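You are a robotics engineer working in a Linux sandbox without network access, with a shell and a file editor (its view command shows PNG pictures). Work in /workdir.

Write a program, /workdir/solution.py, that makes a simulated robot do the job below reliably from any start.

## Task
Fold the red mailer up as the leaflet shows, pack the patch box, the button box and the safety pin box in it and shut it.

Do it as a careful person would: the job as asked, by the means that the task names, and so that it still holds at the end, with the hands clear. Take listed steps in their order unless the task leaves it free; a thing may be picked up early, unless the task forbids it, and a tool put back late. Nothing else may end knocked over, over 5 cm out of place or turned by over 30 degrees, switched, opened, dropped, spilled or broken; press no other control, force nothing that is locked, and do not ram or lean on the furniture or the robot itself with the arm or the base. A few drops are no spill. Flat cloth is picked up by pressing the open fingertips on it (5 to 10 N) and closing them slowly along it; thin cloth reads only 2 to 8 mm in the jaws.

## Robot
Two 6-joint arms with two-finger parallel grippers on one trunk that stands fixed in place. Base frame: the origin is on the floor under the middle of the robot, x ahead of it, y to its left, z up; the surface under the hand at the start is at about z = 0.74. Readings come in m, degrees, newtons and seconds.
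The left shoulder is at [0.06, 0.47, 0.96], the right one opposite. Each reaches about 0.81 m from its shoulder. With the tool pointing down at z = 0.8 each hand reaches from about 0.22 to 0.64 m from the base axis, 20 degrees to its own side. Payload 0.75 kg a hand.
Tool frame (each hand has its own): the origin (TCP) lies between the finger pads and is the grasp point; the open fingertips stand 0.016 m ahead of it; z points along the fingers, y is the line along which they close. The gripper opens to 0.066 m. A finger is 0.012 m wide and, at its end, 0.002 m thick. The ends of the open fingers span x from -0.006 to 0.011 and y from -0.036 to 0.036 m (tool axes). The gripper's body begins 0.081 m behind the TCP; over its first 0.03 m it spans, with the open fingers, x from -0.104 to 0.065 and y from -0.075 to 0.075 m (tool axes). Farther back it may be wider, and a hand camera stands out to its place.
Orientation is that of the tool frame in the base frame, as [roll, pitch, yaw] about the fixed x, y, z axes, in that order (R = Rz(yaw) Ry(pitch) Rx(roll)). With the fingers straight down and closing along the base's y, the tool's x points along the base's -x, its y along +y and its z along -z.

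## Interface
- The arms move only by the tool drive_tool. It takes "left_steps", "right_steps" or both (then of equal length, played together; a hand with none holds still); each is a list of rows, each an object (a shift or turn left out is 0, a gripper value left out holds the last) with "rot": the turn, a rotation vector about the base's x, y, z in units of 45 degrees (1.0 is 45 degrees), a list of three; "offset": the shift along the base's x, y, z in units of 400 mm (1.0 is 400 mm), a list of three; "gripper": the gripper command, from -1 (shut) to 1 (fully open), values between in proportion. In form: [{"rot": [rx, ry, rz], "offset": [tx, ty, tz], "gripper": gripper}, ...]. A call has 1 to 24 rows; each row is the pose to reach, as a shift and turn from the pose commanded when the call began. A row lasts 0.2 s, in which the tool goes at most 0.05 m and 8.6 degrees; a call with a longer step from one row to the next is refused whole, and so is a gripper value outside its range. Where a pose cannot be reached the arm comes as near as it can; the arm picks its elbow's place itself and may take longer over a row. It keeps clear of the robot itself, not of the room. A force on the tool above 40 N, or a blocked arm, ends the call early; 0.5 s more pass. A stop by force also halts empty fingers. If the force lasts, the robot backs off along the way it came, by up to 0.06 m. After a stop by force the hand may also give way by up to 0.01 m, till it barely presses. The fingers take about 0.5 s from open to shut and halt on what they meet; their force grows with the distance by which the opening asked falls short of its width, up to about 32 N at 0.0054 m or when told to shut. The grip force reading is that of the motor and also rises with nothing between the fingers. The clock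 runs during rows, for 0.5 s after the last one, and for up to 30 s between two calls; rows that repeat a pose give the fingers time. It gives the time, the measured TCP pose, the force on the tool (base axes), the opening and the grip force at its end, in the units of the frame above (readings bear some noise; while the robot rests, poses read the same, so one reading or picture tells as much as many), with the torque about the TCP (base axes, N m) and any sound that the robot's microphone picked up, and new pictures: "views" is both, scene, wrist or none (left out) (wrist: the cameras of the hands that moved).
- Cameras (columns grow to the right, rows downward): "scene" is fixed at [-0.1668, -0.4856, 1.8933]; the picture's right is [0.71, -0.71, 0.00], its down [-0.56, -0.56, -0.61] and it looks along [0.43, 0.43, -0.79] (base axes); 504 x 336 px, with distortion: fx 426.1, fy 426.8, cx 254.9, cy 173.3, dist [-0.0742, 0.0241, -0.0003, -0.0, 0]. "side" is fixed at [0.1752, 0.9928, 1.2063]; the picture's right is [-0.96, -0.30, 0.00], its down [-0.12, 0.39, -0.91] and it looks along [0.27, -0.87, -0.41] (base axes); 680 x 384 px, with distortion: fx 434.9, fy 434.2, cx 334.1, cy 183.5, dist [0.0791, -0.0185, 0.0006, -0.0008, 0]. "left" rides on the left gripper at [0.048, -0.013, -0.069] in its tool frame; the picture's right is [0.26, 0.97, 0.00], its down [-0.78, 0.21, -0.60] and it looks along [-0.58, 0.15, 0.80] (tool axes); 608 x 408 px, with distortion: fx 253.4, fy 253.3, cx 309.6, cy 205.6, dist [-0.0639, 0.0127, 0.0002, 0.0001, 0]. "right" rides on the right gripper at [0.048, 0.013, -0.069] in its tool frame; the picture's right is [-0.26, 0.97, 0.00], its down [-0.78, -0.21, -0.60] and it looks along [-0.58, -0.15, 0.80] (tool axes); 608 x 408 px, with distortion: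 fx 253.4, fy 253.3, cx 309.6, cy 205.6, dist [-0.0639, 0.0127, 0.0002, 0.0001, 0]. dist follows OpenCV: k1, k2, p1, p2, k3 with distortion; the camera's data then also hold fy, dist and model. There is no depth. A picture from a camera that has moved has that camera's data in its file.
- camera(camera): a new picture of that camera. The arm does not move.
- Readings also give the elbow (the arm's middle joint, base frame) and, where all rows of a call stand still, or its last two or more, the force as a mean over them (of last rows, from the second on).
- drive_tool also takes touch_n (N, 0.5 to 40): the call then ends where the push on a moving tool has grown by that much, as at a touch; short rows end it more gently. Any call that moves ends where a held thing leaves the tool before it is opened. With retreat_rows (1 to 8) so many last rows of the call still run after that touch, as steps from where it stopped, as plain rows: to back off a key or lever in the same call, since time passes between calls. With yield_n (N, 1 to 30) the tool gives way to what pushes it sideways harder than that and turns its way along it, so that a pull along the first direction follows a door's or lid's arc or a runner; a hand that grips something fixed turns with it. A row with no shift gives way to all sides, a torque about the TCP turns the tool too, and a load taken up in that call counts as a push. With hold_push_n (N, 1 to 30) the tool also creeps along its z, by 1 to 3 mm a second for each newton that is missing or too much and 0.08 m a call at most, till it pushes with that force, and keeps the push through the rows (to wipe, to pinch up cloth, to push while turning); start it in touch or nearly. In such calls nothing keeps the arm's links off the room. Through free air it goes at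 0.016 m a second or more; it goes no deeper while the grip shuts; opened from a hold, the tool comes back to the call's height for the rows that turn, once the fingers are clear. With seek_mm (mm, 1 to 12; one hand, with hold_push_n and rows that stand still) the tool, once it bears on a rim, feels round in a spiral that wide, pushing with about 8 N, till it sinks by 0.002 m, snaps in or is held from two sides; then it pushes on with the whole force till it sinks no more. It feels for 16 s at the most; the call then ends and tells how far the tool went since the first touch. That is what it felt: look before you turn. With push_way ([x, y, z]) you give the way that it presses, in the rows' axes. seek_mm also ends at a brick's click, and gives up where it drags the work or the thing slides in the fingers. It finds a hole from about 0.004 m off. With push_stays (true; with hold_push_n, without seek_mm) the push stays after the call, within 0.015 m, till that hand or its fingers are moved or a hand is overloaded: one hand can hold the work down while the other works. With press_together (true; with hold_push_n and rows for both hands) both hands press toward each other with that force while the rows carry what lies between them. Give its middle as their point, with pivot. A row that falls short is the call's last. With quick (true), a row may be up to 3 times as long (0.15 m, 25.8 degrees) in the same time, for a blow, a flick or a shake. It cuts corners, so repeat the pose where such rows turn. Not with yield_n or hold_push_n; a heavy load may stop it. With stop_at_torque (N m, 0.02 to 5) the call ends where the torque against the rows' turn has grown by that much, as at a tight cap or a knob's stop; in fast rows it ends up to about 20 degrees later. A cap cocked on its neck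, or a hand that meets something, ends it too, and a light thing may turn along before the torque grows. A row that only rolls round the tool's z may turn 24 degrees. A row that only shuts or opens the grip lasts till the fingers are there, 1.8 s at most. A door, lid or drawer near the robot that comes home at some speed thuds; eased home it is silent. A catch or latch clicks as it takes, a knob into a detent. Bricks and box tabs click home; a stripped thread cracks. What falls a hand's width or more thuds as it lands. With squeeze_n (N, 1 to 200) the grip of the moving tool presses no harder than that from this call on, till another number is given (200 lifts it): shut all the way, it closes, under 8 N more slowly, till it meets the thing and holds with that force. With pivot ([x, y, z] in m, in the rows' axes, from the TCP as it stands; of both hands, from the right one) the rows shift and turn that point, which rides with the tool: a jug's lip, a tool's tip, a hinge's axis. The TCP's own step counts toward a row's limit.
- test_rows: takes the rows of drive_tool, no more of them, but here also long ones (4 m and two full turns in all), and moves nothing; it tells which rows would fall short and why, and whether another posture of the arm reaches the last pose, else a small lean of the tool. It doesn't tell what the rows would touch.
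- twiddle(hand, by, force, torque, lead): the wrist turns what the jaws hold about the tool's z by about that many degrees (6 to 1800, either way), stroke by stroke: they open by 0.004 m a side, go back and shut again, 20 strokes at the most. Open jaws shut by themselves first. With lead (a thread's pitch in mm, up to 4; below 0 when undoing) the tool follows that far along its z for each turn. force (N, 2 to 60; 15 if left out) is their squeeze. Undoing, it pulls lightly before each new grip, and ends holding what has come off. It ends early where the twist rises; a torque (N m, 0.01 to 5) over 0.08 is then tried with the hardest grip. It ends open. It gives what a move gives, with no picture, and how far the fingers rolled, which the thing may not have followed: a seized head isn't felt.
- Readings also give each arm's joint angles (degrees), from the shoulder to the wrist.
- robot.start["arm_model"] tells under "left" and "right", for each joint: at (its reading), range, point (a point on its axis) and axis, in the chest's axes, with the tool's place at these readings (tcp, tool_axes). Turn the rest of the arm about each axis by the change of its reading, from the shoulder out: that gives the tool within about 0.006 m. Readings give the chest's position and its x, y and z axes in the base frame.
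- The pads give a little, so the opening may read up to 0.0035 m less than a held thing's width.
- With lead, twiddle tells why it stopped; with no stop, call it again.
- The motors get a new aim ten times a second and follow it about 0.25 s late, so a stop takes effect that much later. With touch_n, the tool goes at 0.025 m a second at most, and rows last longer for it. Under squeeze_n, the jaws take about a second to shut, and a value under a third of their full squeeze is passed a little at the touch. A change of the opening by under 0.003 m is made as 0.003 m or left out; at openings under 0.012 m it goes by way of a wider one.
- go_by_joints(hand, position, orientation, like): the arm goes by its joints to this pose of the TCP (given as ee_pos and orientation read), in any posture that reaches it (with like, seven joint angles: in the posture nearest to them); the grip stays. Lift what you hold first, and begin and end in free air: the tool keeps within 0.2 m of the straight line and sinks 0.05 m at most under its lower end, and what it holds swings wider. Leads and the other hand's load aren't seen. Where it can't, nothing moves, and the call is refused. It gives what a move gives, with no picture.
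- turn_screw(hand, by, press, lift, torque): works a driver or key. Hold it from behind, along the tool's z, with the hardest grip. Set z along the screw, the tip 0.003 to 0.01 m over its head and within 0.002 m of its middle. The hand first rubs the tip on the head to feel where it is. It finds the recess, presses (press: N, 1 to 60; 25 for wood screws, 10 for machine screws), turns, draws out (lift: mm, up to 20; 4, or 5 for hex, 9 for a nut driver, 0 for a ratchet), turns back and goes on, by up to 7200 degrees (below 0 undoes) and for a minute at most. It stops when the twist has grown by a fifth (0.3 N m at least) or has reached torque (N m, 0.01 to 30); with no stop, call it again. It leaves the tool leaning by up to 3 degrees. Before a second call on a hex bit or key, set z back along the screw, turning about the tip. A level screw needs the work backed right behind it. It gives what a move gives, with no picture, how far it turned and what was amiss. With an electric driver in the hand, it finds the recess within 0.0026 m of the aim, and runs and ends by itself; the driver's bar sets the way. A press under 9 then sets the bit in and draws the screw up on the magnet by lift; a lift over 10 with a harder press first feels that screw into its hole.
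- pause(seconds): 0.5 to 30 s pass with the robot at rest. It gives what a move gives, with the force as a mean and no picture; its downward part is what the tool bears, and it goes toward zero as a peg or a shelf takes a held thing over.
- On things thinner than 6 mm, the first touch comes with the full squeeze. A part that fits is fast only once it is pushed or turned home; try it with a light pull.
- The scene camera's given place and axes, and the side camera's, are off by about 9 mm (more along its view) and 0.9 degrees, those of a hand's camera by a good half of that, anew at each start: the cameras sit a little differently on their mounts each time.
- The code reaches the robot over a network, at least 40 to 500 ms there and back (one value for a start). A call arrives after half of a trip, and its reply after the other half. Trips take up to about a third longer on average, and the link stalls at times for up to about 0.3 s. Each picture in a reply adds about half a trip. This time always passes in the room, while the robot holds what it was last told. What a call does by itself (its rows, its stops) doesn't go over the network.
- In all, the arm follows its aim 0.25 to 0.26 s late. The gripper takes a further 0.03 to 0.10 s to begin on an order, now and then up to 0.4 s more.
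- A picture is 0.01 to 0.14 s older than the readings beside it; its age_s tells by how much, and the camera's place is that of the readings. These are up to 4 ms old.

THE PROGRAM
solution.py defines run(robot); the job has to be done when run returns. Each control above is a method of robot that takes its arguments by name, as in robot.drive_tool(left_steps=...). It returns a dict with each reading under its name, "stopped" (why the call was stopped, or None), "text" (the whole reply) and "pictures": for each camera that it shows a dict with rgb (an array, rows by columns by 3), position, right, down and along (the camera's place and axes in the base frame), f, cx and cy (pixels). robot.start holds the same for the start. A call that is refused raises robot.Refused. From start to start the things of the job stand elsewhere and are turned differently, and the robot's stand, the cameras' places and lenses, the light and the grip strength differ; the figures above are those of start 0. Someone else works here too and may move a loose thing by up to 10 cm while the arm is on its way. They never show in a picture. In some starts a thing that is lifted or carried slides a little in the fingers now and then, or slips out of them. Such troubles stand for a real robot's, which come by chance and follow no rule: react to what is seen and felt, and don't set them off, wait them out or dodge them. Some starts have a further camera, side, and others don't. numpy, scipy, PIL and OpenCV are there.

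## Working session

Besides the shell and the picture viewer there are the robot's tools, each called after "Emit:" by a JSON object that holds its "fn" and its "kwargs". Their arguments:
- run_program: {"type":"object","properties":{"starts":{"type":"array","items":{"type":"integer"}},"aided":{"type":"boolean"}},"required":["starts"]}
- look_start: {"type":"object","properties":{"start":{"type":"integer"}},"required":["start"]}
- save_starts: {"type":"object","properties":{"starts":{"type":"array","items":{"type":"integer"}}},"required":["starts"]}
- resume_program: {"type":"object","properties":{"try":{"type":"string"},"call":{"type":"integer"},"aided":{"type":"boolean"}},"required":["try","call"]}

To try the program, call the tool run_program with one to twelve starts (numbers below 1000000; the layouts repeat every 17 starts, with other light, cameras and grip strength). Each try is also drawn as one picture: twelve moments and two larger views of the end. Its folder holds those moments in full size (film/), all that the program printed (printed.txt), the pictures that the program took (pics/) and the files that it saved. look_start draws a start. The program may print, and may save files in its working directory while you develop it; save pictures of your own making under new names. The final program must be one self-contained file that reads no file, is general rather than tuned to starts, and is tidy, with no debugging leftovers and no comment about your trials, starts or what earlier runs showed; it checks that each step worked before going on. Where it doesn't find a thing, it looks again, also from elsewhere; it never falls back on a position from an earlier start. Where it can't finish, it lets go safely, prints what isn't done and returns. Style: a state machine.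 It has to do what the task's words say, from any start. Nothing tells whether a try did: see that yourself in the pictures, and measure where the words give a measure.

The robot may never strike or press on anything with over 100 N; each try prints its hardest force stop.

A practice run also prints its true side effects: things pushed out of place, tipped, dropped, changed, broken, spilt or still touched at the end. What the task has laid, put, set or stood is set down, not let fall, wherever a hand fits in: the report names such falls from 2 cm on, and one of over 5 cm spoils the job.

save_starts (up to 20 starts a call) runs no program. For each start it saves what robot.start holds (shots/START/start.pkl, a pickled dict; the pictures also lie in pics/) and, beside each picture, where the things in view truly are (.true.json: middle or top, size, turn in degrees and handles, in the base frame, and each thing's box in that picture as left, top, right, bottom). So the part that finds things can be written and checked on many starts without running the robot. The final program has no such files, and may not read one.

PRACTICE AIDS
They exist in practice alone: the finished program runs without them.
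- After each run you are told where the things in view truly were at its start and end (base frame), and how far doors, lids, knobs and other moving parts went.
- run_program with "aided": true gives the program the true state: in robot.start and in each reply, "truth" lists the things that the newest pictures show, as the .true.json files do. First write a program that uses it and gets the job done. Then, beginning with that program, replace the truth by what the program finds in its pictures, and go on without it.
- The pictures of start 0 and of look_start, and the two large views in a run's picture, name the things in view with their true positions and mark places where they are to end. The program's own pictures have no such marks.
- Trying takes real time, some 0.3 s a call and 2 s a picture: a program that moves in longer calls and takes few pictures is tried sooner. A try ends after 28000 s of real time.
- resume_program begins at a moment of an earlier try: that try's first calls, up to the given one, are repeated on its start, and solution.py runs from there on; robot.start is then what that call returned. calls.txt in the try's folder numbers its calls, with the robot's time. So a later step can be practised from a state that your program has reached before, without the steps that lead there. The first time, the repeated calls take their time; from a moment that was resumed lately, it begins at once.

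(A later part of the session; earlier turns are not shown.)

```bash
cd /workdir; sed -n '20,56p;122,160p' runs/063_start1/out.txt | grep -v '^    pat' | cut -c1-200; echo; sed -n '112,130p' runs/063_start5/out.txt | cut -c1-200
```

```text
   [156] survey (0.410 0.243 29) err 4.4 -6.0 -0.1 h556/626 v0.9 
   [161] survey (0.410 0.243 29) err 5.4 -6.8 -0.1 h532/669 v0.8 
   [174] survey (0.426 0.188 33) err 3.8 -6.5 0.0 h538/639 v1.0 
[174] t=263 #6 measure the blank
   sights [4, 11, 13] fingers [9, 12] miss 0.71 (0.426 0.188 33) err 4.5 -6.2 0.1 [-0.9 -0.4  0.3  4.7 -2.7  0.8] [-0.2  0.2 -0.3  0.4 -1.7  2.8]
[218] t=319 #7 lift the wing
   [230] survey (0.425 0.188 33) err 4.6 -7.3 0.0 h356/444 v0.9 
   [234] width 62.5
   [236] width 61.0
[239] t=360 #8 fold the back wall
   [245] width 2.0
   [255] survey (0.422 0.187 34) err 3.3 -5.9 0.1 h524/675 v0.9 back=87/0 lid=10/12
[255] t=418 #9 lift the front edge
   [259] survey (0.422 0.187 34) err 3.5 -6.5 -0.0 h428/547 v1.1 back=87/86 lid=10/12
   [263] width 59.0
   [265] width 51.0 !!
   FAILED lift the front edge back=83 lid=12 lbe=-10 rbe=-10
   [275] survey (0.423 0.188 34) err 3.8 -6.3 -0.0 h575/675 v0.9 back=84/83 lid=9/12
[275] t=455 #9 lift the front edge
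   [285] survey (0.423 0.188 34) err 3.4 -6.6 -0.1 h436/550 v1.1 back=84/83 lid=10/12
   [291] width 62.2
   [293] width 51.0 !!
   FAILED lift the front edge back=82 lid=12 lbe=-10 rbe=-10
   [303] survey (0.423 0.189 34) err 3.8 -6.2 -0.1 h577/676 v0.9 back=83/82 lid=9/12
[303] t=505 #9 lift the front edge
   [314] survey (0.423 0.188 34) err 3.5 -6.7 -0.3 h434/548 v1.1 back=83/82 lid=9/12
   [321] width 61.2
   [323] width 52.2 !!
   FAILED lift the front edge front=6 back=82 lid=12 lbe=-10 rbe=-10
   [333] survey (0.423 0.188 33) err 4.3 -5.8 -0.0 h567/678 v0.9 front=-1/6 back=83/82 lid=9/12
[333] t=557 #9 lift the front edge
   [344] survey (0.423 0.188 34) err 3.5 -6.7 -0.1 h425/551 v1.2 front=0/6 back=83/82 lid=9/12
   [351] width 60.7
   [353] width 60.5
[356] t=600 #10 fold the front wall
   [364] width 2.0
   [372] survey (0.426 0.189 34) err 7.1 -7.3 -2.3 h595/769 v0.9 front=87/89 back=83/81 lid=9/12
[756] t=1327 #30 tidy the row of boxes
   [761] survey (0.379 0.009 2) err 7.0 -5.7 -0.0 h465/784 v0.7 front=89/89 back=89/89 lid=-10/-11
[764] t=1335 #31 fold the tuck flap
   [774] width 1.8
   [783] survey (0.380 0.009 2) err 7.9 -4.0 -0.0 h456/661 v0.9 front=90/90 back=90/89 lid=-11/-11 tuck=62/60
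[783] t=1374 #32 fold the right wing
   [786] survey (0.380 0.009 2) err 8.1 -3.8 -0.1 h450/660 v0.9 front=89/90 back=90/89 lid=-11/-11
   [795] survey (0.380 0.010 2) err 7.3 -3.9 0.0 h502/697 v0.9 front=89/90 back=92/91 lid=-9/-7 rw=88/90
[795] t=1394 #33 fold the left wing
   [805] survey (0.379 0.009 2) err 7.0 -5.9 0.2 h429/646 v0.9 front=90/90 back=92/91 lid=-10/-7
   [814] survey (0.379 0.009 2) err 6.7 -5.5 0.0 h491/706 v0.9 front=90/90 back=92/91 lid=-6/-4 lw=90/92
[814] t=1436 #34 shut the lid
   [821] survey (0.379 0.009 2) err 6.7 -4.0 -0.2 h787/1031 v0.7 front=91/90 back=92/91 lid=-6/-4
   [835] survey (0.374 0.010 1) err 4.0 -5.5 1.2 h467/635 v1.1 front=90/91 back=92/91 lid=54/54 tuck=58/57
   FAILED shut the lid front=91 back=91 lid=54 tuck=57 lfe=90 lbe=90 lw=92 lo=90 lt=90 li=90 rfe=90 rbe=90 rw=90 ro=90 rt=89 ri=90
   [843] survey (0.373 0.012 1) err 5.8 -3.8 0.3 h737/987 v0.7 front=91/91 back=92/91 lid=53/53
   [847] survey (0.373 0.012 1) err 5.9 -3.7 0.3 h746/989 v0.7 front=92/91 back=92/91 lid=53/53
   [851] survey (0.373 0.012 1) err 5.8 -3.8 0.3 h742/981 v0.7 front=91/91 back=92/91 lid=53/53 tuck=59/57
[851] t=1496 #34 shut the lid
   [855] survey (0.373 0.012 1) err 5.7 -3.8 0.3 h747/985 v0.7 front=91/91 back=92/91 lid=53/53
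   [868] survey (0.383 0.015 -1) err 12.7 -4.5 -5.9 h479/666 v1.0 front=92/91 back=93/91 lid=53/54 tuck=56/52
   FAILED shut the lid front=91 back=91 lid=54 tuck=52 lfe=90 lbe=90 lw=92 lo=90 lt=90 li=90 rfe=90 rbe=90 rw=89 ro=90 rt=89 ri=90
   [876] survey (0.389 0.016 -6) err 7.1 -3.3 -0.0 h652/896 v0.7 front=91/91 back=92/91 lid=54/54
   [880] survey (0.389 0.016 -6) err 7.2 -3.5 -0.0 h657/898 v0.7 front=92/91 back=92/91 lid=54/54
   [884] survey (0.389 0.016 -6) err 7.1 -3.3 -0.0 h659/894 v0.7 front=92/91 back=92/91 lid=54/54 tuck=54/52
[884] t=1547 #34 shut the lid
   [888] survey (0.389 0.016 -6) err 7.1 -3.5 -0.0 h651/884 v0.7 front=91/91 back=92/91 lid=54/54
   [905] survey (0.405 0.017 -6) err 13.9 -5.4 -6.2 h548/757 v1.0 front=91/91 back=93/91 lid=55/55 tuck=55/52
   FAILED shut the lid front=91 back=91 lid=55 tuck=52 lfe=90 lbe=90 lw=92 lo=90 lt=90 li=90 rfe=90 rbe=90 rw=89 ro=90 rt=89 ri=91
   [913] survey (0.412 0.017 -13) err 7.3 -3.6 0.1 h594/955 v0.8 front=92/91 back=92/91 lid=54/54
   [917] survey (0.412 0.017 -13) err 7.3 -3.0 0.2 h593/941 v0.7 front=92/91 back=92/91 lid=54/54
   [921] survey (0.412 0.017 -13) err 7.3 -3.1 0.1 h591/941 v0.7 front=92/91 back=92/91 lid=54/54 tuck=54/52
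[921] t=1604 #34 shut the lid
   [925] survey (0.412 0.017 -13) err 7.2 -3.0 0.1 h597/941 v0.7 front=92/91 back=92/91 lid=54/54
   [939] survey (0.419 0.018 -15) err 12.5 -4.6 -4.2 h447/788 v1.0 front=91/91 back=93/91 lid=53/55 tuck=56/55
   FAILED shut the lid front=91 back=91 lid=55 tuck=55 lfe=90 lbe=90 lw=92 lo=90 lt=90 li=90 rfe=90 rbe=90 rw=89 ro=90 rt=89 ri=91
Gave up: could not shut the lid. Not done: shut the lid.
real time 2374 s

   [674] survey (0.375 0.015 1) err 0.0 0.5 -0.5 h466/778 v1.0 front=89/90 back=90/89 lid=-8/-7 tuck=59/58
[674] t=1410 #32 fold the right wing
   [677] survey (0.375 0.015 1) err -0.0 0.6 -0.5 h468/778 v1.0 front=89/90 back=90/89 lid=-7/-7
   [686] survey (0.375 0.015 1) err 0.2 1.0 -0.7 h488/768 v1.0 front=89/90 back=92/91 lid=-6/-5 rw=94/93
[686] t=1436 #33 fold the left wing
   [696] survey (0.375 0.015 1) err -1.0 -0.9 -1.1 tilt1 h453/733 v1.0 front=89/89 back=92/91 lid=-6/-5
   [705] survey (0.374 0.013 1) err -0.6 -1.2 -0.7 h527/809 v1.0 front=89/89 back=92/91 lid=-4/-4 lw=93/93
[705] t=1484 #34 shut the lid
   [712] survey (0.374 0.013 1) err -0.0 -0.2 -0.4 h912/1133 v0.7 front=90/89 back=92/91 lid=-5/-4
   [727] survey (0.371 0.015 2) err -1.6 -1.0 1.1 h572/628 v1.0 front=89/89 back=91/90 lid=82/82 tuck=94/96
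   FAILED shut the lid front=89 back=90 lid=82 tuck=96 lfe=90 lbe=90 lw=93 lo=90 lt=90 li=90 rfe=90 rbe=90 rw=93 ro=90 rt=89 ri=91
   [735] survey (0.369 0.017 3) err -0.4 -0.3 -0.4 h767/917 v0.7 front=91/89 back=91/90 lid=82/82
   [739] survey (0.369 0.017 3) err -0.3 -0.3 -0.4 h776/917 v0.7 front=91/89 back=91/90 lid=82/82
   [743] survey (0.369 0.017 3) err -0.3 -0.3 -0.4 h773/926 v0.7 front=91/89 back=91/90 lid=82/82 tuck=108/96
[743] t=1560 #34 shut the lid
   [747] survey (0.369 0.017 3) err -0.1 -0.3 -0.3 h768/923 v0.7 front=90/89 back=91/90 lid=82/82 tuck=108/96
   [759] survey (0.369 0.017 3) err -0.1 -1.1 -0.4 h533/610 v1.0 front=90/89 back=92/91 lid=90/92 tuck=90/88
real time 2278 s
```

```bash
cd /workdir; cat src/c_arm.py; cat src/a_geometry.py | sed -n 1,163p
```

```text
PLAY = A([0.19, 0.47, 0.42, 0.2, 0.21, 0.22])
PLAY_PER_LOAD = A([0, 0.09, 0, 0, 0, 0])
SAG_PER_LOAD = A([0, 0.205, 0.09, 0.68, 0.38, 0])
GIVE = A([0.44, 0.2, 0.2, 0.7, 0.42, 2.0])
TIP_IN_TOOL = A([0.0033, 0, 0.0162])
UPPER_ARM, FOREARM, HAND = A([0.05955, 0, 0.3]), 0.3, 0.1997
OPEN = 0.066


def flipped(q):
    """The joint angles that give the same pose with the wrist bent the other way."""
    return wrap(q * [1, 1, 1, 1, -1, 1] + [0, 0, 0, 180, 0, 180])


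class SceneCamera:
    """The fixed camera and the correction found for its place."""

    side, slack, blur = 'scene', (0.0012, 0.0006), (3e-4, 2e-4)
    doubts = A([0.01] * 3 + [0.015] * 3)

    def __init__(self, start):
        view = View(start['pictures']['scene'])
        self.given = self.t, self.R = view.t, view.R
        self.sights = []

    def adjust(self, v):
        self.t, self.R = self.given[0] + v[:3], rotm(v[3:]) @ self.given[1]
        return []

    def camera(self, q=None):
        return self.t, self.R


class Arm:
    """One arm: its kinematics, the corrections found for them, its readings and its last command.

    The tip frame has the tool's axes and lies midway between the very ends of the fingers."""

    slack, blur = (0.0007, 0.003), (3e-4, 1e-3)
    doubts = A([0.7, 0.7, 0.8, 2.0, 2.0, 4.0] + [0.002] * 3 + [0.005] * 3 + [0.01] * 3)

    def __init__(self, side, start):
        self.side, self.s = side, 1 if side == 'left' else -1
        model = start['arm_model'][side]
        self.shoulder = A(model['point'][1]) + A(start['chest position']).round(3)
        self.limits = np.delete(A(model['range']), 2, 0)
        self.offsets, self.shift = np.zeros(6), np.zeros(3)
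        self.read(start)
        view = View(start['pictures'][side])
        p, R = self.forward(self.q)
        self.lens_R, self.lens_t = R.T @ view.R, R.T @ (view.t - p)
        self.lens_given = self.lens_R, self.lens_t
        self.tip_R, self.tip_t = self.lens_R.T, self.lens_R.T @ (TIP_IN_TOOL - self.lens_t)
        self.grip, self.push = OPEN, np.zeros(3)
        self.command, self.aim, self.way, self.trim = (p, R), self.q.copy(), np.zeros(6), np.zeros(6)
        self.goal = self.tip()
        self.sights, self.finger_fits, self.clicks = [], [], 0

    def adjust(self, v):
        """Takes these corrections, and gives how badly the fingertips that were seen would then sit on the hand."""
        self.offsets, self.shift = v[:6], v[6:9]
        self.lens_t, self.lens_R = self.lens_given[1] + v[9:12], rotm(v[12:]) @ self.lens_given[0]
        return (self.lens_t + self.lens_R @ self.tip_t - TIP_IN_TOOL) / 0.0005 if self.finger_fits else []

    def chain(self, q):
        R1 = rz(-self.s * q[0])
        R2 = R1 @ rot(EY, q[1])
        R3 = R2 @ rot(EY, q[2])
        R4 = R3 @ rz(-self.s * q[3])
        R = R4 @ rot(EY, q[4]) @ rz(-self.s * q[5])
        elbow = self.shoulder + R2 @ UPPER_ARM
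        wrist = elbow + R3[:, 2] * FOREARM
        axes = A([-self.s * EZ, R1[:, 1], R1[:, 1], -self.s * R3[:, 2], R4[:, 1], -self.s * R[:, 2]])
        return A([self.shoulder, self.shoulder, elbow, wrist, wrist, wrist]), axes, wrist + R[:, 2] * HAND, R

    def forward(self, q):
        return self.chain(q)[2:]

    def jacobian(self, q):
        points, axes, p, _ = self.chain(q)
        return np.vstack([np.cross(axes, p - points).T, axes.T]) * math.radians(1)

    def inverse(self, p, R, like=None):
        """Joint angles for a pose of the tool: with the wrist bent down, or nearest to the angles `like`."""
        w = p - R[:, 2] * HAND - self.shoulder
        a, b, d = np.linalg.norm(UPPER_ARM), FOREARM, np.linalg.norm(w)
        if d > a + b:
            return None
        azimuth = math.degrees(math.atan2(w[1], w[0]))
        upper = math.degrees(math.acos(w[2] / d) - math.acos((a * a + d * d - b * b) / (2 * a * d)))
        bend = 180 - math.degrees(math.acos((a * a + b * b - d * d) / (2 * a * b)))
        kink = math.degrees(math.atan2(UPPER_ARM[0], UPPER_ARM[2]))
        M = (rz(azimuth) @ rot(EY, upper + bend)).T @ R
        wrist = np.degrees([math.atan2(M[1, 2], M[0, 2]), math.acos(np.clip(M[2, 2], -1, 1)),
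                            math.atan2(M[2, 1], -M[2, 0])])
        q = A([-self.s * azimuth, upper - kink, bend + kink,
               -self.s * wrist[0], wrist[1], -self.s * wrist[2]])
        if like is None:
            return q
        ways = [like + wrap(v - like) for v in (q, flipped(q))]
        return min(ways, key=lambda v: abs(v - like).sum())

    def read(self, reply):
        """Takes in a reply; the joint angles are sharpened by the finer reading of the tool's pose."""
        q = np.delete(A(reply[self.side + '_joint angles'], float), 2)
        seen = Rotation.from_euler('xyz', reply[self.side + '_orientation'], degrees=True).as_matrix()
        p, R = self.forward(q)
        weight = np.repeat([1 / 1e-4, 1 / 7e-4], 3)
        J = self.jacobian(q) * weight[:, None]
        miss = np.append(A(reply[self.side + '_ee_pos']) - p, rotv(seen @ R.T)) * weight
        self.q = q + np.linalg.solve(J.T @ J + np.eye(6) / 0.04 ** 2, J.T @ miss)
        self.width, self.squeeze = reply[self.side + '_width'], reply[self.side + '_grip_force']
        self.force = A(reply[self.side + '_contact_force'])

    def camera(self, q=None):
        p, R = self.forward((self.q if q is None else q) + self.offsets)
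        return p + self.shift + R @ self.lens_t, R @ self.lens_R

    def tip(self, q=None):
        p, R = self.camera(q)
        return p + R @ self.tip_t, R @ self.tip_R

    def solve(self, p, R, like=None):
        """The joint readings at which the tip frame truly has this pose, or None."""
        tool = R @ self.tip_R.T @ self.lens_R.T
        q = self.inverse(p - R @ self.tip_R.T @ self.tip_t - tool @ self.lens_t - self.shift, tool, like)
        if q is None:
            return None
        q = q - self.offsets
        return q if np.all(q > self.limits[:, 0] + 2) and np.all(q < self.limits[:, 1] - 1.5) else None

    def loads(self, q):
        """The torques that the arm's own weight puts on its joints."""
        points, axes, p, R = self.chain(q)
        shoulder, elbow, wrist = points[1:4]
        masses = ((0.8, shoulder + (elbow - shoulder) * 0.7), (0.32, elbow + (wrist - elbow) * 0.35),
                  (0.42, elbow + (wrist - elbow) * 0.85), (0.115, wrist + R[:, 2] * 0.045),
                  (0.6, p + R @ A([-0.02, 0, -0.1])))
        return A([sum(axes[j] @ np.cross(c - points[j], -9.81 * m * EZ) for m, c in masses[max(j - 1, 0):])
                  for j in range(6)])

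    def give(self, q, push):
        """How far the soft joints must be commanded beyond q for the fingertips to push with this force."""
        points, axes, p, R = self.chain(q)
        return GIVE * (np.cross(axes, p + R @ TIP_IN_TOOL - points) @ push)

    def lead(self, q):
        """The tool pose to command so that the joints, which sag and trail by their friction, come to q.

        The shoulder of a hand that bears down is always led downward, lest the hand lose its hold."""
        change = q - self.aim
        moves = abs(change) > 0.04
        self.trim = np.where(moves & (change * self.way < 0), 0, self.trim)
        self.way = np.where(moves, np.sign(change), self.way)
        if self.push[2] < -7:
            self.way[1] = 1
        self.aim = np.where(moves, q, self.aim)
        load = self.loads(q)
        return self.forward(q + (PLAY + PLAY_PER_LOAD * abs(load)) * self.way - SAG_PER_LOAD * load + self.trim)

    def halt(self):
        """Notes that the robot has stopped this arm and now commands it to where it is."""
        self.command, self.goal, self.aim = self.forward(self.q), self.tip(), self.q.copy()
        self.push, self.trim = np.zeros(3), np.zeros(6)

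    def correct(self):
        """Has the next command take out what the joints of a hand in free air are still short of."""
        q = self.solve(*self.goal, self.aim)
        miss = q - self.q
        off = abs(miss) > 0.07
        self.trim = np.where(off, np.where(miss * self.way > 0, self.trim + miss, 0), self.trim)
        self.way, self.aim = np.where(off, np.sign(miss), self.way), q

    def reaches(self, poses):
        """Whether the hand can go through these poses in turn, away from its limits, the stand and the leaflet."""
        q = None
        for p, R, *_ in poses:
            q = self.solve(p, R, q)
            if q is None or q[1] > 64 or q[2] < 28 or abs(q[4]) < 12 or abs(q[5]) > 166:
                return False
            x, _, z = (p + HAND_POINTS @ R.T).T
            if np.any((x < 0.2) & (z < 0.845)) or np.any(x > 0.61 + 0.3 * (z - TABLE)):
                return False
        return True

    def find_fingers(self, view):
        """Finds where the fingertips lie before the hand's camera."""
        fits = [fit_pose(view, self.tip_R, self.tip_t + A([across, 0, deeper]), lambda eye: finger_edges(self.width),
                         finger_on_light, (40, 25, 12, 6, 3), (0.005, 0.01))
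                for across, deeper in itertools.product((0, -0.006, 0.006), (0, -0.009, 0.009))]
        fit = max(filter(None, fits), key=lambda found: found['hits'], default=None)
        if fit and fit['hits'] > 60:
            self.finger_fits.append(np.append(fit['t'], rotv(fit['R'] @ self.lens_given[0])))
            usual = np.median(self.finger_fits, 0)
            self.tip_R, self.tip_t = rotm(usual[3:]) @ self.lens_given[0].T, usual[:3]
            self.goal = self.tip(self.aim)


def calibrate(eyes, places):
    """Fits joint offsets, camera mounts and the blank's places to all sights of the flat blank.

    Gives the places and by how much the sights still disagree."""
    cuts = np.cumsum([len(eye.doubts) for eye in eyes])

    def shifted(x):
        return [Place(p.x + dx / 100, p.y + dy / 100, p.yaw + turn)
                for p, (dx, dy, turn) in zip(places, x[cuts[-1]:].reshape(-1, 3))]

    def misses(x):
        moved, out = shifted(x), [x[:cuts[-1]], x[cuts[-1]:] / 10]
        for eye, v in zip(eyes, np.split(x, cuts)):
            out.append(eye.adjust(v * eye.doubts))
            for q, index, fit, root in eye.sights:
                t, R = eye.camera(q)
                dR = R.T @ moved[index].R @ fit['R'].T
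                out.append(root @ np.append(R.T @ (moved[index].t - t) - dR @ fit['t'], rotv(dR)))
        return np.concatenate(out)

    best = least_squares(misses, np.zeros(cuts[-1] + 3 * len(places)), loss='soft_l1', f_scale=2, max_nfev=100)
    return shifted(best.x), math.sqrt(np.mean(misses(best.x)[len(best.x):] ** 2))


def sight(eye, q, view, place, index):
    """Notes how this camera sees the flat blank, for the calibration."""
    fit = fit_blank(view, place)
    if fit:
        spread = np.linalg.inv(fit['info']) * 0.8 ** 2 + np.diag(np.repeat(eye.blur, 3) ** 2)
        eye.sights.append((q, index, fit, np.linalg.cholesky(np.linalg.inv(spread)).T))
    return fit


def hand_points(gap):
    """Points on the fingers and the body of a hand, in its tip frame."""
    points = [(x, s * (gap * 500 + y), -d) for d in range(0, 98, 6) for s in (1, -1)
              for x in np.linspace(-4.9 - 0.357 * d, 4.9 + 0.205 * d, 5) for y in (0.097 * d, 2.3 + 0.415 * d)]
    for low, high in (((-32, -77, -127), (32, 77, -97)), ((-104, -22, -150), (-30, 22, -97)),
                      ((32, -28, -115), (65, 28, -85))):
        points += itertools.product(*(np.linspace(a, b, (b - a) // 9 + 2) for a, b in zip(low, high)))
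    return A(points) / 1000


HAND_POINTS = hand_points(OPEN)


class Rig:
    """Both arms, moved along paths of their true fingertips."""

    def __init__(self, robot):
        self.robot = robot
        self.left, self.right = Arm('left', robot.start), Arm('right', robot.start)
        self.arms = (self.left, self.right)

    def take(self, reply):
        for arm in self.arms:
            arm.read(reply)
        return reply

    def wait(self, seconds):
        self.take(self.robot.pause(seconds=seconds))

    def look(self, *eyes):
        self.wait(0.5)
        views = [View(self.robot.camera(camera=eye.side)['pictures'][eye.side]) for eye in eyes]
        for eye, view in zip(eyes, views):
            (view.t, view.R), view.slack = eye.camera(), eye.slack
        return views

    def move(self, arm, *path, step=0.025, turn=6.0, carrying=False, **options):
        """Goes through waypoints (point, axes, opening, push); None keeps a value, and no push is none."""
        rows, last = [], (*arm.goal, arm.grip, arm.push)
        for leg, point in enumerate(path, 1):
            p0, R0, grip0, push0 = last
            p, R, grip, push = last = [old if new is None else new for new, old in zip((*point, np.zeros(3)), last)]
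            count = math.ceil(max(1, np.linalg.norm(p - p0) / step, turn_between(R0, R) / turn,
                                  np.linalg.norm(push - push0) / 6) - 1e-3)
            shares = np.arange(1, count + 1) / count
            if leg == len(path):
                shares = np.append(shares[:-1], 1 - A([0.45, 0.15, 0]) / count)
            for s in shares:
                pose = p0 + (p - p0) * s, rotm(rotv(R @ R0.T) * s) @ R0
                q = arm.solve(*pose, rows[-1][1] if rows else arm.aim)
                if q is None:
                    raise Stopped(arm, f'the {arm.side} hand cannot reach {pose[0].round(3)}')
                rows.append((pose, q, grip0 + (grip - grip0) * s, push0 + (push - push0) * s))
        first, size = 0, math.ceil(len(rows) / math.ceil(len(rows) / 24))
        while first < len(rows):
            (p0, R0), steps = arm.command, []
            for arm.goal, q, arm.grip, arm.push in rows[first:first + size]:
                arm.command = p, R = self.within_row(arm.command, arm.lead(q + arm.give(q, arm.push)))
                steps.append(dict(offset=((p - p0) / 0.4).tolist(), rot=(rotv(R @ R0.T) / math.radians(45)).tolist(),
                                  gripper=float(np.clip(2 * arm.grip / OPEN - 1, -1, 1))))
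            reply = self.take(self.robot.drive_tool(**{arm.side + '_steps': steps}, **options))
            arm.clicks += sum(line.count('click') for line in reply['text'].split('\n') if 'heard' in line)
            if not reply['stopped'] and 'short by' not in reply['text']:
                first += size
                continue
            row = re.search(r'row (\d+).*held thing', reply['stopped'] or '')
            if carrying or not row:
                arm.halt()
                raise Stopped(arm, reply['stopped'] or f'the {arm.side} hand fell short')
            self.jump(arm, arm.tip(), arm.q)
            first = min(first + int(row.group(1)), len(rows) - 1)

    @staticmethod
    def within_row(old, new):
        share = min(1, 0.049 / (np.linalg.norm(new[0] - old[0]) + 1e-9),
                    8.5 / (turn_between(old[1], new[1]) + 1e-9))
        return old[0] + (new[0] - old[0]) * share, rotm(rotv(new[1] @ old[1].T) * share) @ old[1]

    def jump(self, arm, pose, like=None):
        """Goes by the joints through free air; afterwards the commanded pose is known exactly."""
        q = arm.solve(*pose[:2], like)
        if q is None:
            raise Stopped(arm, f'the {arm.side} hand cannot reach {pose[0].round(3)}')
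        arm.aim, arm.trim = arm.q.copy(), np.zeros(6)
        tool, axes = arm.lead(q)
        try:
            reply = self.take(self.robot.go_by_joints(
                hand=arm.side, position=tool.tolist(), like=np.insert(q, 2, 0).tolist(),
                orientation=Rotation.from_matrix(axes).as_euler('xyz', degrees=True).tolist()))
        except self.robot.Refused as refusal:
            arm.aim = arm.q.copy()
            raise Stopped(arm, str(refusal)) from refusal
        if reply['stopped']:
            arm.halt()
            raise Stopped(arm, reply['stopped'])
        arm.command, arm.goal, arm.push = (tool, axes), tuple(pose[:2]), np.zeros(3)

    def settle(self, arm):
        """Takes out what is left of the error of a hand that hangs in free air."""
        for allowed in (0.001, 0.001, 0.0012, 0.0015, 0.002, 0.0025):
            p, R = arm.tip()
            if np.linalg.norm(p - arm.goal[0]) < allowed and turn_between(R, arm.goal[1]) < 1.2:
                return
            arm.correct()
            self.move(arm, (None, None, None))


"""Folds a roll-end mailer, packs three small boxes into it and shuts it.

Lengths are in metres and angles in degrees, except in the mailer's own frame, which is in
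millimetres: X from the front wall toward the lid, Y to the left, Z up from the table.
"""
import collections
import copy
import itertools
import math
import re

import cv2
import numpy as np
from scipy.optimize import least_squares
from scipy.spatial.transform import Rotation

A = np.array
EX, EY, EZ = np.eye(3)
TABLE = 0.74
CARD = 0.003
CELL = 0.004
GRID = np.stack(np.meshgrid(np.arange(0.15, 0.9, CELL), np.arange(-0.6, 0.8, CELL), indexing='ij'), -1)
CELLS = np.dstack([GRID, np.full(GRID.shape[:2], TABLE)])


class Trouble(Exception):
    """A step did not work and cannot be put right."""


class Stopped(Exception):
    """A move of this arm ended early."""

    def __init__(self, arm, why):
        super().__init__(why)
        self.arm = arm


def unit(v):
    v = A(v, float)
    return v / np.linalg.norm(v)


def rotm(v):
    return cv2.Rodrigues(A(v, float))[0]


def rotv(R):
    return Rotation.from_matrix(R).as_rotvec()


def rot(axis, deg):
    return rotm(unit(axis) * math.radians(deg))


def rz(deg):
    return rot(EZ, deg)


def cosd(a):
    return math.cos(math.radians(a))


def sind(a):
    return math.sin(math.radians(a))


def wrap(a, period=360):
    return (a + period / 2) % period - period / 2


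def turn_between(R0, R1):
    return math.degrees(np.linalg.norm(rotv(R1 @ R0.T)))


def aim(azimuth, tilt, roll=0):
    """Axes of a hand whose fingers lean by tilt from straight down toward azimuth.

    With no roll the fingers lie side by side and the hand's camera is beneath them; a roll of 90
    puts one finger under the other and the camera on the left."""
    return rz(azimuth) @ rot(EY, -tilt) @ np.diag([-1.0, 1.0, -1.0]) @ rz(roll)


def arc(cx, cy, r, a0, a1):
    return [(cx + r * cosd(a), cy + r * sind(a)) for a in np.linspace(a0, a1, 5)]


def make_panels():
    """name: (parent, point on the crease, its axis, outline), all as the blank lies flat."""
    panels = {}

    def add(name, parent, pivot, axis, outline):
        poly = A(outline, float) / 1000
        if cv2.contourArea(poly.astype('float32'), True) < 0:
            poly = poly[::-1]
        panels[name] = (parent, A([*pivot, 1.5]) / 1000, A(axis, float), poly)

    add('base', None, (0, 0), EZ, [(-59, -98.3), (59, -98.3), (59, 98.3), (-59, 98.3)])
    add('front', 'base', (-59, 0), EY,
        [(-59, -95), (-59, 95), (-132, 95)] + arc(-132, 0, 10, 90, -90) + [(-132, -95)])
    add('back', 'base', (59, 0), -EY, [(59, -95), (59, 95), (132.2, 95), (132.2, -95)])
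    add('lid', 'back', (132.2, 0), -EY, [(132.2, -87.2), (132.2, 87.2), (247, 87.2), (247, -87.2)])
    add('tuck', 'lid', (247, 0), -EY,
        [(247, -82.3), (247, 82.3)] + arc(294.7, 64.3, 18, 90, 0) + arc(294.7, -64.3, 18, 0, -90))
    ear = [(62, 95), (130, 95), (127.5, 125), (114, 149.8), (62, 149.8)]
    wing = [(134, 87.2), (239.5, 87.2), (217, 151), (183, 151), (170, 142), (159.7, 133),
            (147.7, 119.4), (138.3, 104)]
    for side, s in (('l', 1), ('r', -1)):
        for name, parent, y, k, outline in (
                ('fe', 'front', 95, -1, ear), ('be', 'back', 95, 1, ear), ('w', 'lid', 87.2, 1, wing),
                ('o', 'base', 98.3, 1, [(-60.2, 98.3), (60.2, 98.3), (60.2, 171.3), (-60.2, 171.3)]),
                ('t', side + 'o', 171.3, 1, [(-57, 171.3), (57, 171.3), (57, 178.2), (-57, 178.2)]),
                ('i', side + 't', 178.2, 1, [(-56, 178.2), (56, 178.2), (53.2, 248.5), (-53.2, 248.5)])):
            add(side + name, parent, (0, s * y), s * EX, [(k * u, s * v) for u, v in outline])
    return panels


PANELS = make_panels()


def panel_frames(angles):
    """name: (R, t), which take a panel from the flat blank to its place at these crease angles."""
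    frames = {}
    for name, (parent, pivot, axis, _) in PANELS.items():
        if parent is None:
            frames[name] = (np.eye(3), np.zeros(3))
        else:
            R = rot(axis, angles.get(name, 0.0))
            Rp, tp = frames[parent]
            frames[name] = (Rp @ R, tp + Rp @ (pivot - R @ pivot))
    return frames


def on(panel, point, angles):
    """Where a point of the flat blank comes to lie when it goes with this panel."""
    R, t = panel_frames(angles)[panel]
    return R @ A(point, float) + t * 1000


class Place:
    """Where the mailer's base lies on the table."""

    def __init__(self, x, y, yaw):
        self.x, self.y, self.yaw = x, y, yaw
        self.R, self.t = rz(yaw), A([x, y, TABLE])

    def at(self, *mm):
        return self.t + self.R @ np.ravel(mm) / 1000

    def pose(self, point, R, grip=0, push=(0, 0, 0)):
        """Takes (point, axes, opening in mm, push in N) from the mailer's frame to the robot's."""
        return self.at(point), self.R @ R, grip / 1000, self.R @ A(push, float)

    def local(self, p):
        return (A(p) - self.t) @ self.R * 1000

    def toward(self, other, share, turn=None):
        return Place(*(self.t + (other.t - self.t) * share)[:2],
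                     self.yaw + wrap(other.yaw - self.yaw) * (share if turn is None else turn))

    def near(self, other, metres, degrees):
        return np.linalg.norm(self.t - other.t) < metres and abs(wrap(self.yaw - other.yaw)) < degrees
```

```bash
cd /workdir; for f in lg.py pin.py gf.py bias.py cs.py; do echo "--- $f"; cat $f; done; cat lab.py
```

```text
--- lg.py
"lg.py run a b : calls a..b of a run with truth angles"
import sys,pickle,glob,numpy as np,lab
L=pickle.load(open(lab.rd(sys.argv[1])+'/log.pkl','rb')); a,b=int(sys.argv[2]),int(sys.argv[3])
for e in L:
    if a<=e['n']<=b:
        r=e['r']; kw=e['kw']; h='left' if 'left_steps' in kw or kw.get('hand')=='left' else 'right' if 'right_steps' in kw or kw.get('hand')=='right' else None
        s='%d %s t=%s'%(e['n'],e['name'][:5],r.get('time_s'))
        if h: s+=' %s%s'%(h[0],len(kw.get(h+'_steps',[])) or '')
        for k in ('left','right'):
            if k+'_width' in r and (h in (k,None) or len(sys.argv)>4): s+=' %s w%.1f F%s'%(k[0].upper(),r[k+'_width']*1e3,np.round(r[k+'_contact_force']).astype(int))
        T={t['name'].replace('red mailer ',''):t for t in r.get('truth') or []}
        if 'red mailer' in T: m=T['red mailer']; s+=' @%s %s t%s'%(np.round(np.array(m['centre'])*1e3).astype(int),m['yaw']+90,m['tilt'])
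        s+=' '+' '.join('%s=%.0f'%(lab.short(k),v['now']) for k,v in T.items() if abs(v.get('now',0))>1.5)
        print(s, r.get('stopped') or '')
--- pin.py
"pin.py run ck side panel a b : tip pose in the true frame of a panel, calls a..b"
import sys,pickle,glob,numpy as np,lab
from solution import *
run,ck,side,panel,a,b=sys.argv[1:7]; d=lab.rd(run); cr,cn=ck.split(':') if ':' in ck else (run,ck)
import solution
i,o=pickle.load(open(lab.rd(cr)+'/ck_%04d.pkl'%int(cn),'rb')); J=lab.thaw(o,vars(solution)); arm=getattr(J,side); ALL={}
for e in pickle.load(open(d+'/log.pkl','rb')):
    r=e['r']; T={t['name'].replace('red mailer ',''):t for t in r.get('truth') or []}; ALL.update(T)
    if int(a)<=e['n']<=int(b) and 'left_width' in r:
        arm.read(r); p,R=arm.tip(); pl=exact_place(T) if 'red mailer' in T else J.place; ang={k:ALL[n]['now'] for k,n in NAMES.items() if n in ALL}
        Rp,tp=panel_frames(ang)[panel]; loc=(pl.local(p)-tp*1000)@Rp; Rl=Rp.T@pl.R.T@R
        chain=[]; k=panel
        while k!='base': chain.append('%s=%.0f%s'%(k,ang.get(k,0),'' if NAMES[k] in T else '?')); k=PANELS[k][0]
        print(e['n'],'mailer',pl.local(p).round(),'panel',loc.round(),'z',Rl[:,2].round(2).tolist(),'y',Rl[:,1].round(2).tolist(),*chain,'w%.1f'%(arm.width*1e3))
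--- gf.py
"gf.py run a b side: grip details"
import sys,pickle,numpy as np,lab
h=sys.argv[4]
for e in pickle.load(open(lab.rd(sys.argv[1])+'/log.pkl','rb')):
    r=e['r']
    if int(sys.argv[2])<=e['n']<=int(sys.argv[3]) and h+'_steps' in e['kw']:
        T={lab.short(t['name'].replace('red mailer ','')):t.get('now') for t in r.get('truth') or []}
        print(e['n'],len(e['kw'][h+'_steps']),'g%.1f'%((e['kw'][h+'_steps'][-1]['gripper']+1)*33),{k:v for k,v in e['kw'].items() if 'steps' not in k},'w%.1f G%.1f'%(r[h+'_width']*1e3,r[h+'_grip_force']),np.round(r[h+'_contact_force']),'z%.1f'%(r[h+'_ee_pos'][2]*1e3-756),*['%s=%.1f'%(k,T[k]) for k in ('front','back',h[0]+'o',h[0]+'t',h[0]+'i') if k in T])
--- bias.py
"bias.py run [n..] : per survey and view, the place error when that view is used alone (true angles)"
import sys,glob,pickle,numpy as np,lab
from solution import *
for f in sorted(glob.glob(lab.rd(sys.argv[1])+'/sv_*.pkl')):
    S=pickle.load(open(f,'rb'))
    if len(sys.argv)>2 and not int(sys.argv[2])<=S['n']<=int(sys.argv[3]): continue
    e=exact_place(S['T']); o=[]
    for d in S['views']:
        v=object.__new__(View); v.__dict__.update(d,rgb=d['rgb'].astype('float32')); v.slack=(1e-5,1e-5)
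        b=fit_mailer([v],e,S['angles']|S['true'],{k:.3 for k in S['angles']})
        o.append('%s %s %.1f h%d/%d'%((v.t*100).round().astype(int),e.local(b['place'].t)[:2],b['place'].yaw-e.yaw,b['hits'],b['sought']))
    print(S['n'],' | '.join(o))
--- cs.py
"cs.py run ck : calibration residuals"
import sys,pickle,lab,solution
from solution import *
np.set_printoptions(precision=1,suppress=True,linewidth=170)
i,o=pickle.load(open(lab.rd(sys.argv[1])+'/ck_%04d.pkl'%int(sys.argv[2]),'rb')); J=lab.thaw(o,vars(solution))
for eye in (J.scene,J.left,J.right):
    if eye.side!='scene':
        print(eye.side,'off',eye.offsets,'shift',eye.shift*1e3,'lens',(eye.lens_t-eye.lens_given[1])*1e3,np.degrees(rotv(eye.lens_R@eye.lens_given[0].T)),'tip',(eye.lens_t+eye.lens_R@eye.tip_t)*1e3,np.degrees(rotv(eye.lens_R@eye.tip_R)))
        F=A(eye.finger_fits); print(np.c_[F[:,:3]*1e3,np.degrees(F[:,3:])])
    for q,index,fit,root in eye.sights:
        t,R=eye.camera(q); pl=J.places[index]; dR=R.T@pl.R@fit['R'].T; v=np.append(R.T@(pl.t-t)-dR@fit['t'],rotv(dR))
        print(eye.side,index,fit['hits'],fit['found'],'z',root@v,'mm',(pl.t-t-R@fit['t'])*1e3,'deg',np.degrees(R@v[3:]))
"dev harness: logging robot proxy, truth, checkpoints"
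import pickle, contextlib, glob, time, traceback, numpy as np
np.set_printoptions(precision=1,suppress=True,linewidth=170)
DRY=False
class Proxy:
    def __init__(s,robot,n0=0):
        s._r=robot; s.start=robot.start; s.Refused=robot.Refused; s.n=n0; s.log=[]; s.T={}; s.ALL={}; s.time=0; s.note('start',{},robot.start)
    def note(s,name,kw,r):
        if r.get('truth'): s.T={t['name'].replace('red mailer ',''):t for t in r['truth']}; s.ALL.update(s.T)
        s.time=r.get('time_s',s.time)
        s.log.append(dict(n=s.n,name=name,kw=kw,r={k:v for k,v in r.items() if k!='pictures'}))
        if r.get('stopped'): print('   [%d] stopped:'%s.n,r['stopped'][:140])
        for l in r.get('text','').split('\n'):
            if 'short by' in l or 'sound' in l or 'heard' in l: print('   [%d]'%s.n,l[:200])
    def __getattr__(s,name):
        if name.startswith('_'): raise AttributeError(name)
        def f(**kw):
            s.n+=1; r=getattr(s._r,name)(**kw); s.note(name,kw,r); return r
        return f
    def angles(s,tag=''):
        m=s.T.get('red mailer',{})
        print('[%d]'%s.n,tag,m.get('centre'),m.get('yaw',-90)+90,m.get('tilt'),{short(k):v['now'] for k,v in s.T.items() if abs(v.get('now',0))>0.9})
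def short(k):
    k=k.replace(' wall','').replace('lid wing','wing'); w=k.split()
    return k if len(w)==1 else ''.join(x[0] for x in w)
def save(job,name):
    rig=getattr(job,'rig',job); r=rig.robot; rig.robot=None
    import copy
    pickle.dump((r.n,freeze(job)),open(f'ck_{name}.pkl','wb')); rig.robot=r; print('CHECKPOINT',name,'call',r.n)
def freeze(o,memo=None):
    memo={} if memo is None else memo
    if id(o) in memo: return memo[id(o)]
    if type(o).__name__=='function': return {'__fn':o.__name__}
    if isinstance(o,dict): return {k:freeze(v,memo) for k,v in o.items()}
    if isinstance(o,(list,tuple)): return type(o)(freeze(v,memo) for v in o)
    if hasattr(o,'__dict__') and not callable(o):
        d=memo[id(o)]={'__cls':type(o).__name__}; d.update({k:freeze(v,memo) for k,v in o.__dict__.items()}); return d
    return o
def thaw(o,G,memo=None):
    memo={} if memo is None else memo
    if id(o) in memo: return memo[id(o)]
    if isinstance(o,dict):
        if '__fn' in o: return G[o['__fn']]
        if '__cls' in o:
            x=memo[id(o)]=object.__new__(G[o['__cls']]); x.__dict__.update({k:thaw(v,G,memo) for k,v in o.items() if k!='__cls'}); return x
        return {k:thaw(v,G,memo) for k,v in o.items()}
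    if isinstance(o,(list,tuple)): return type(o)(thaw(v,G,memo) for v in o)
    return o
def load(run,name,P,G):
    n,o=pickle.load(open(glob.glob(f'/workdir/runs/{run}/ck_{name}.pkl')[0],'rb')); job=thaw(o,G); rig=getattr(job,'rig',job); rig.robot=P
    for a in rig.arms:
        if not hasattr(a,'push'): a.push=np.zeros(3)
    if P is not None: P.n=n
    return job
def main(robot,body):
    with open('out.txt','w',buffering=1) as f, contextlib.redirect_stdout(f):
        P=Proxy(robot); t=time.time()
        try: body(P)
        except Exception: traceback.print_exc(file=f)
        finally: pickle.dump(P.log,open('log.pkl','wb')); print('real time %.0f s'%(time.time()-t))
def save2(job,n,i):
    if DRY: return
    r=job.rig.robot; job.rig.robot=None
    try: pickle.dump((i,freeze(job)),open('ck_%04d.pkl'%n,'wb'))
    finally: job.rig.robot=r
def load2(run,n,P,G):
    i,o=pickle.load(open(rd(run)+'/ck_%04d.pkl'%n,'rb')); job=thaw(o,G); job.rig.robot=P; P.n=n
    return job,i
def rd(spec):
    "run folder from '48' or '48.3'"
    r,_,s=str(spec).partition('.'); return glob.glob('/workdir/runs/%03d_start%s'%(int(r),s or '*'))[0]
```

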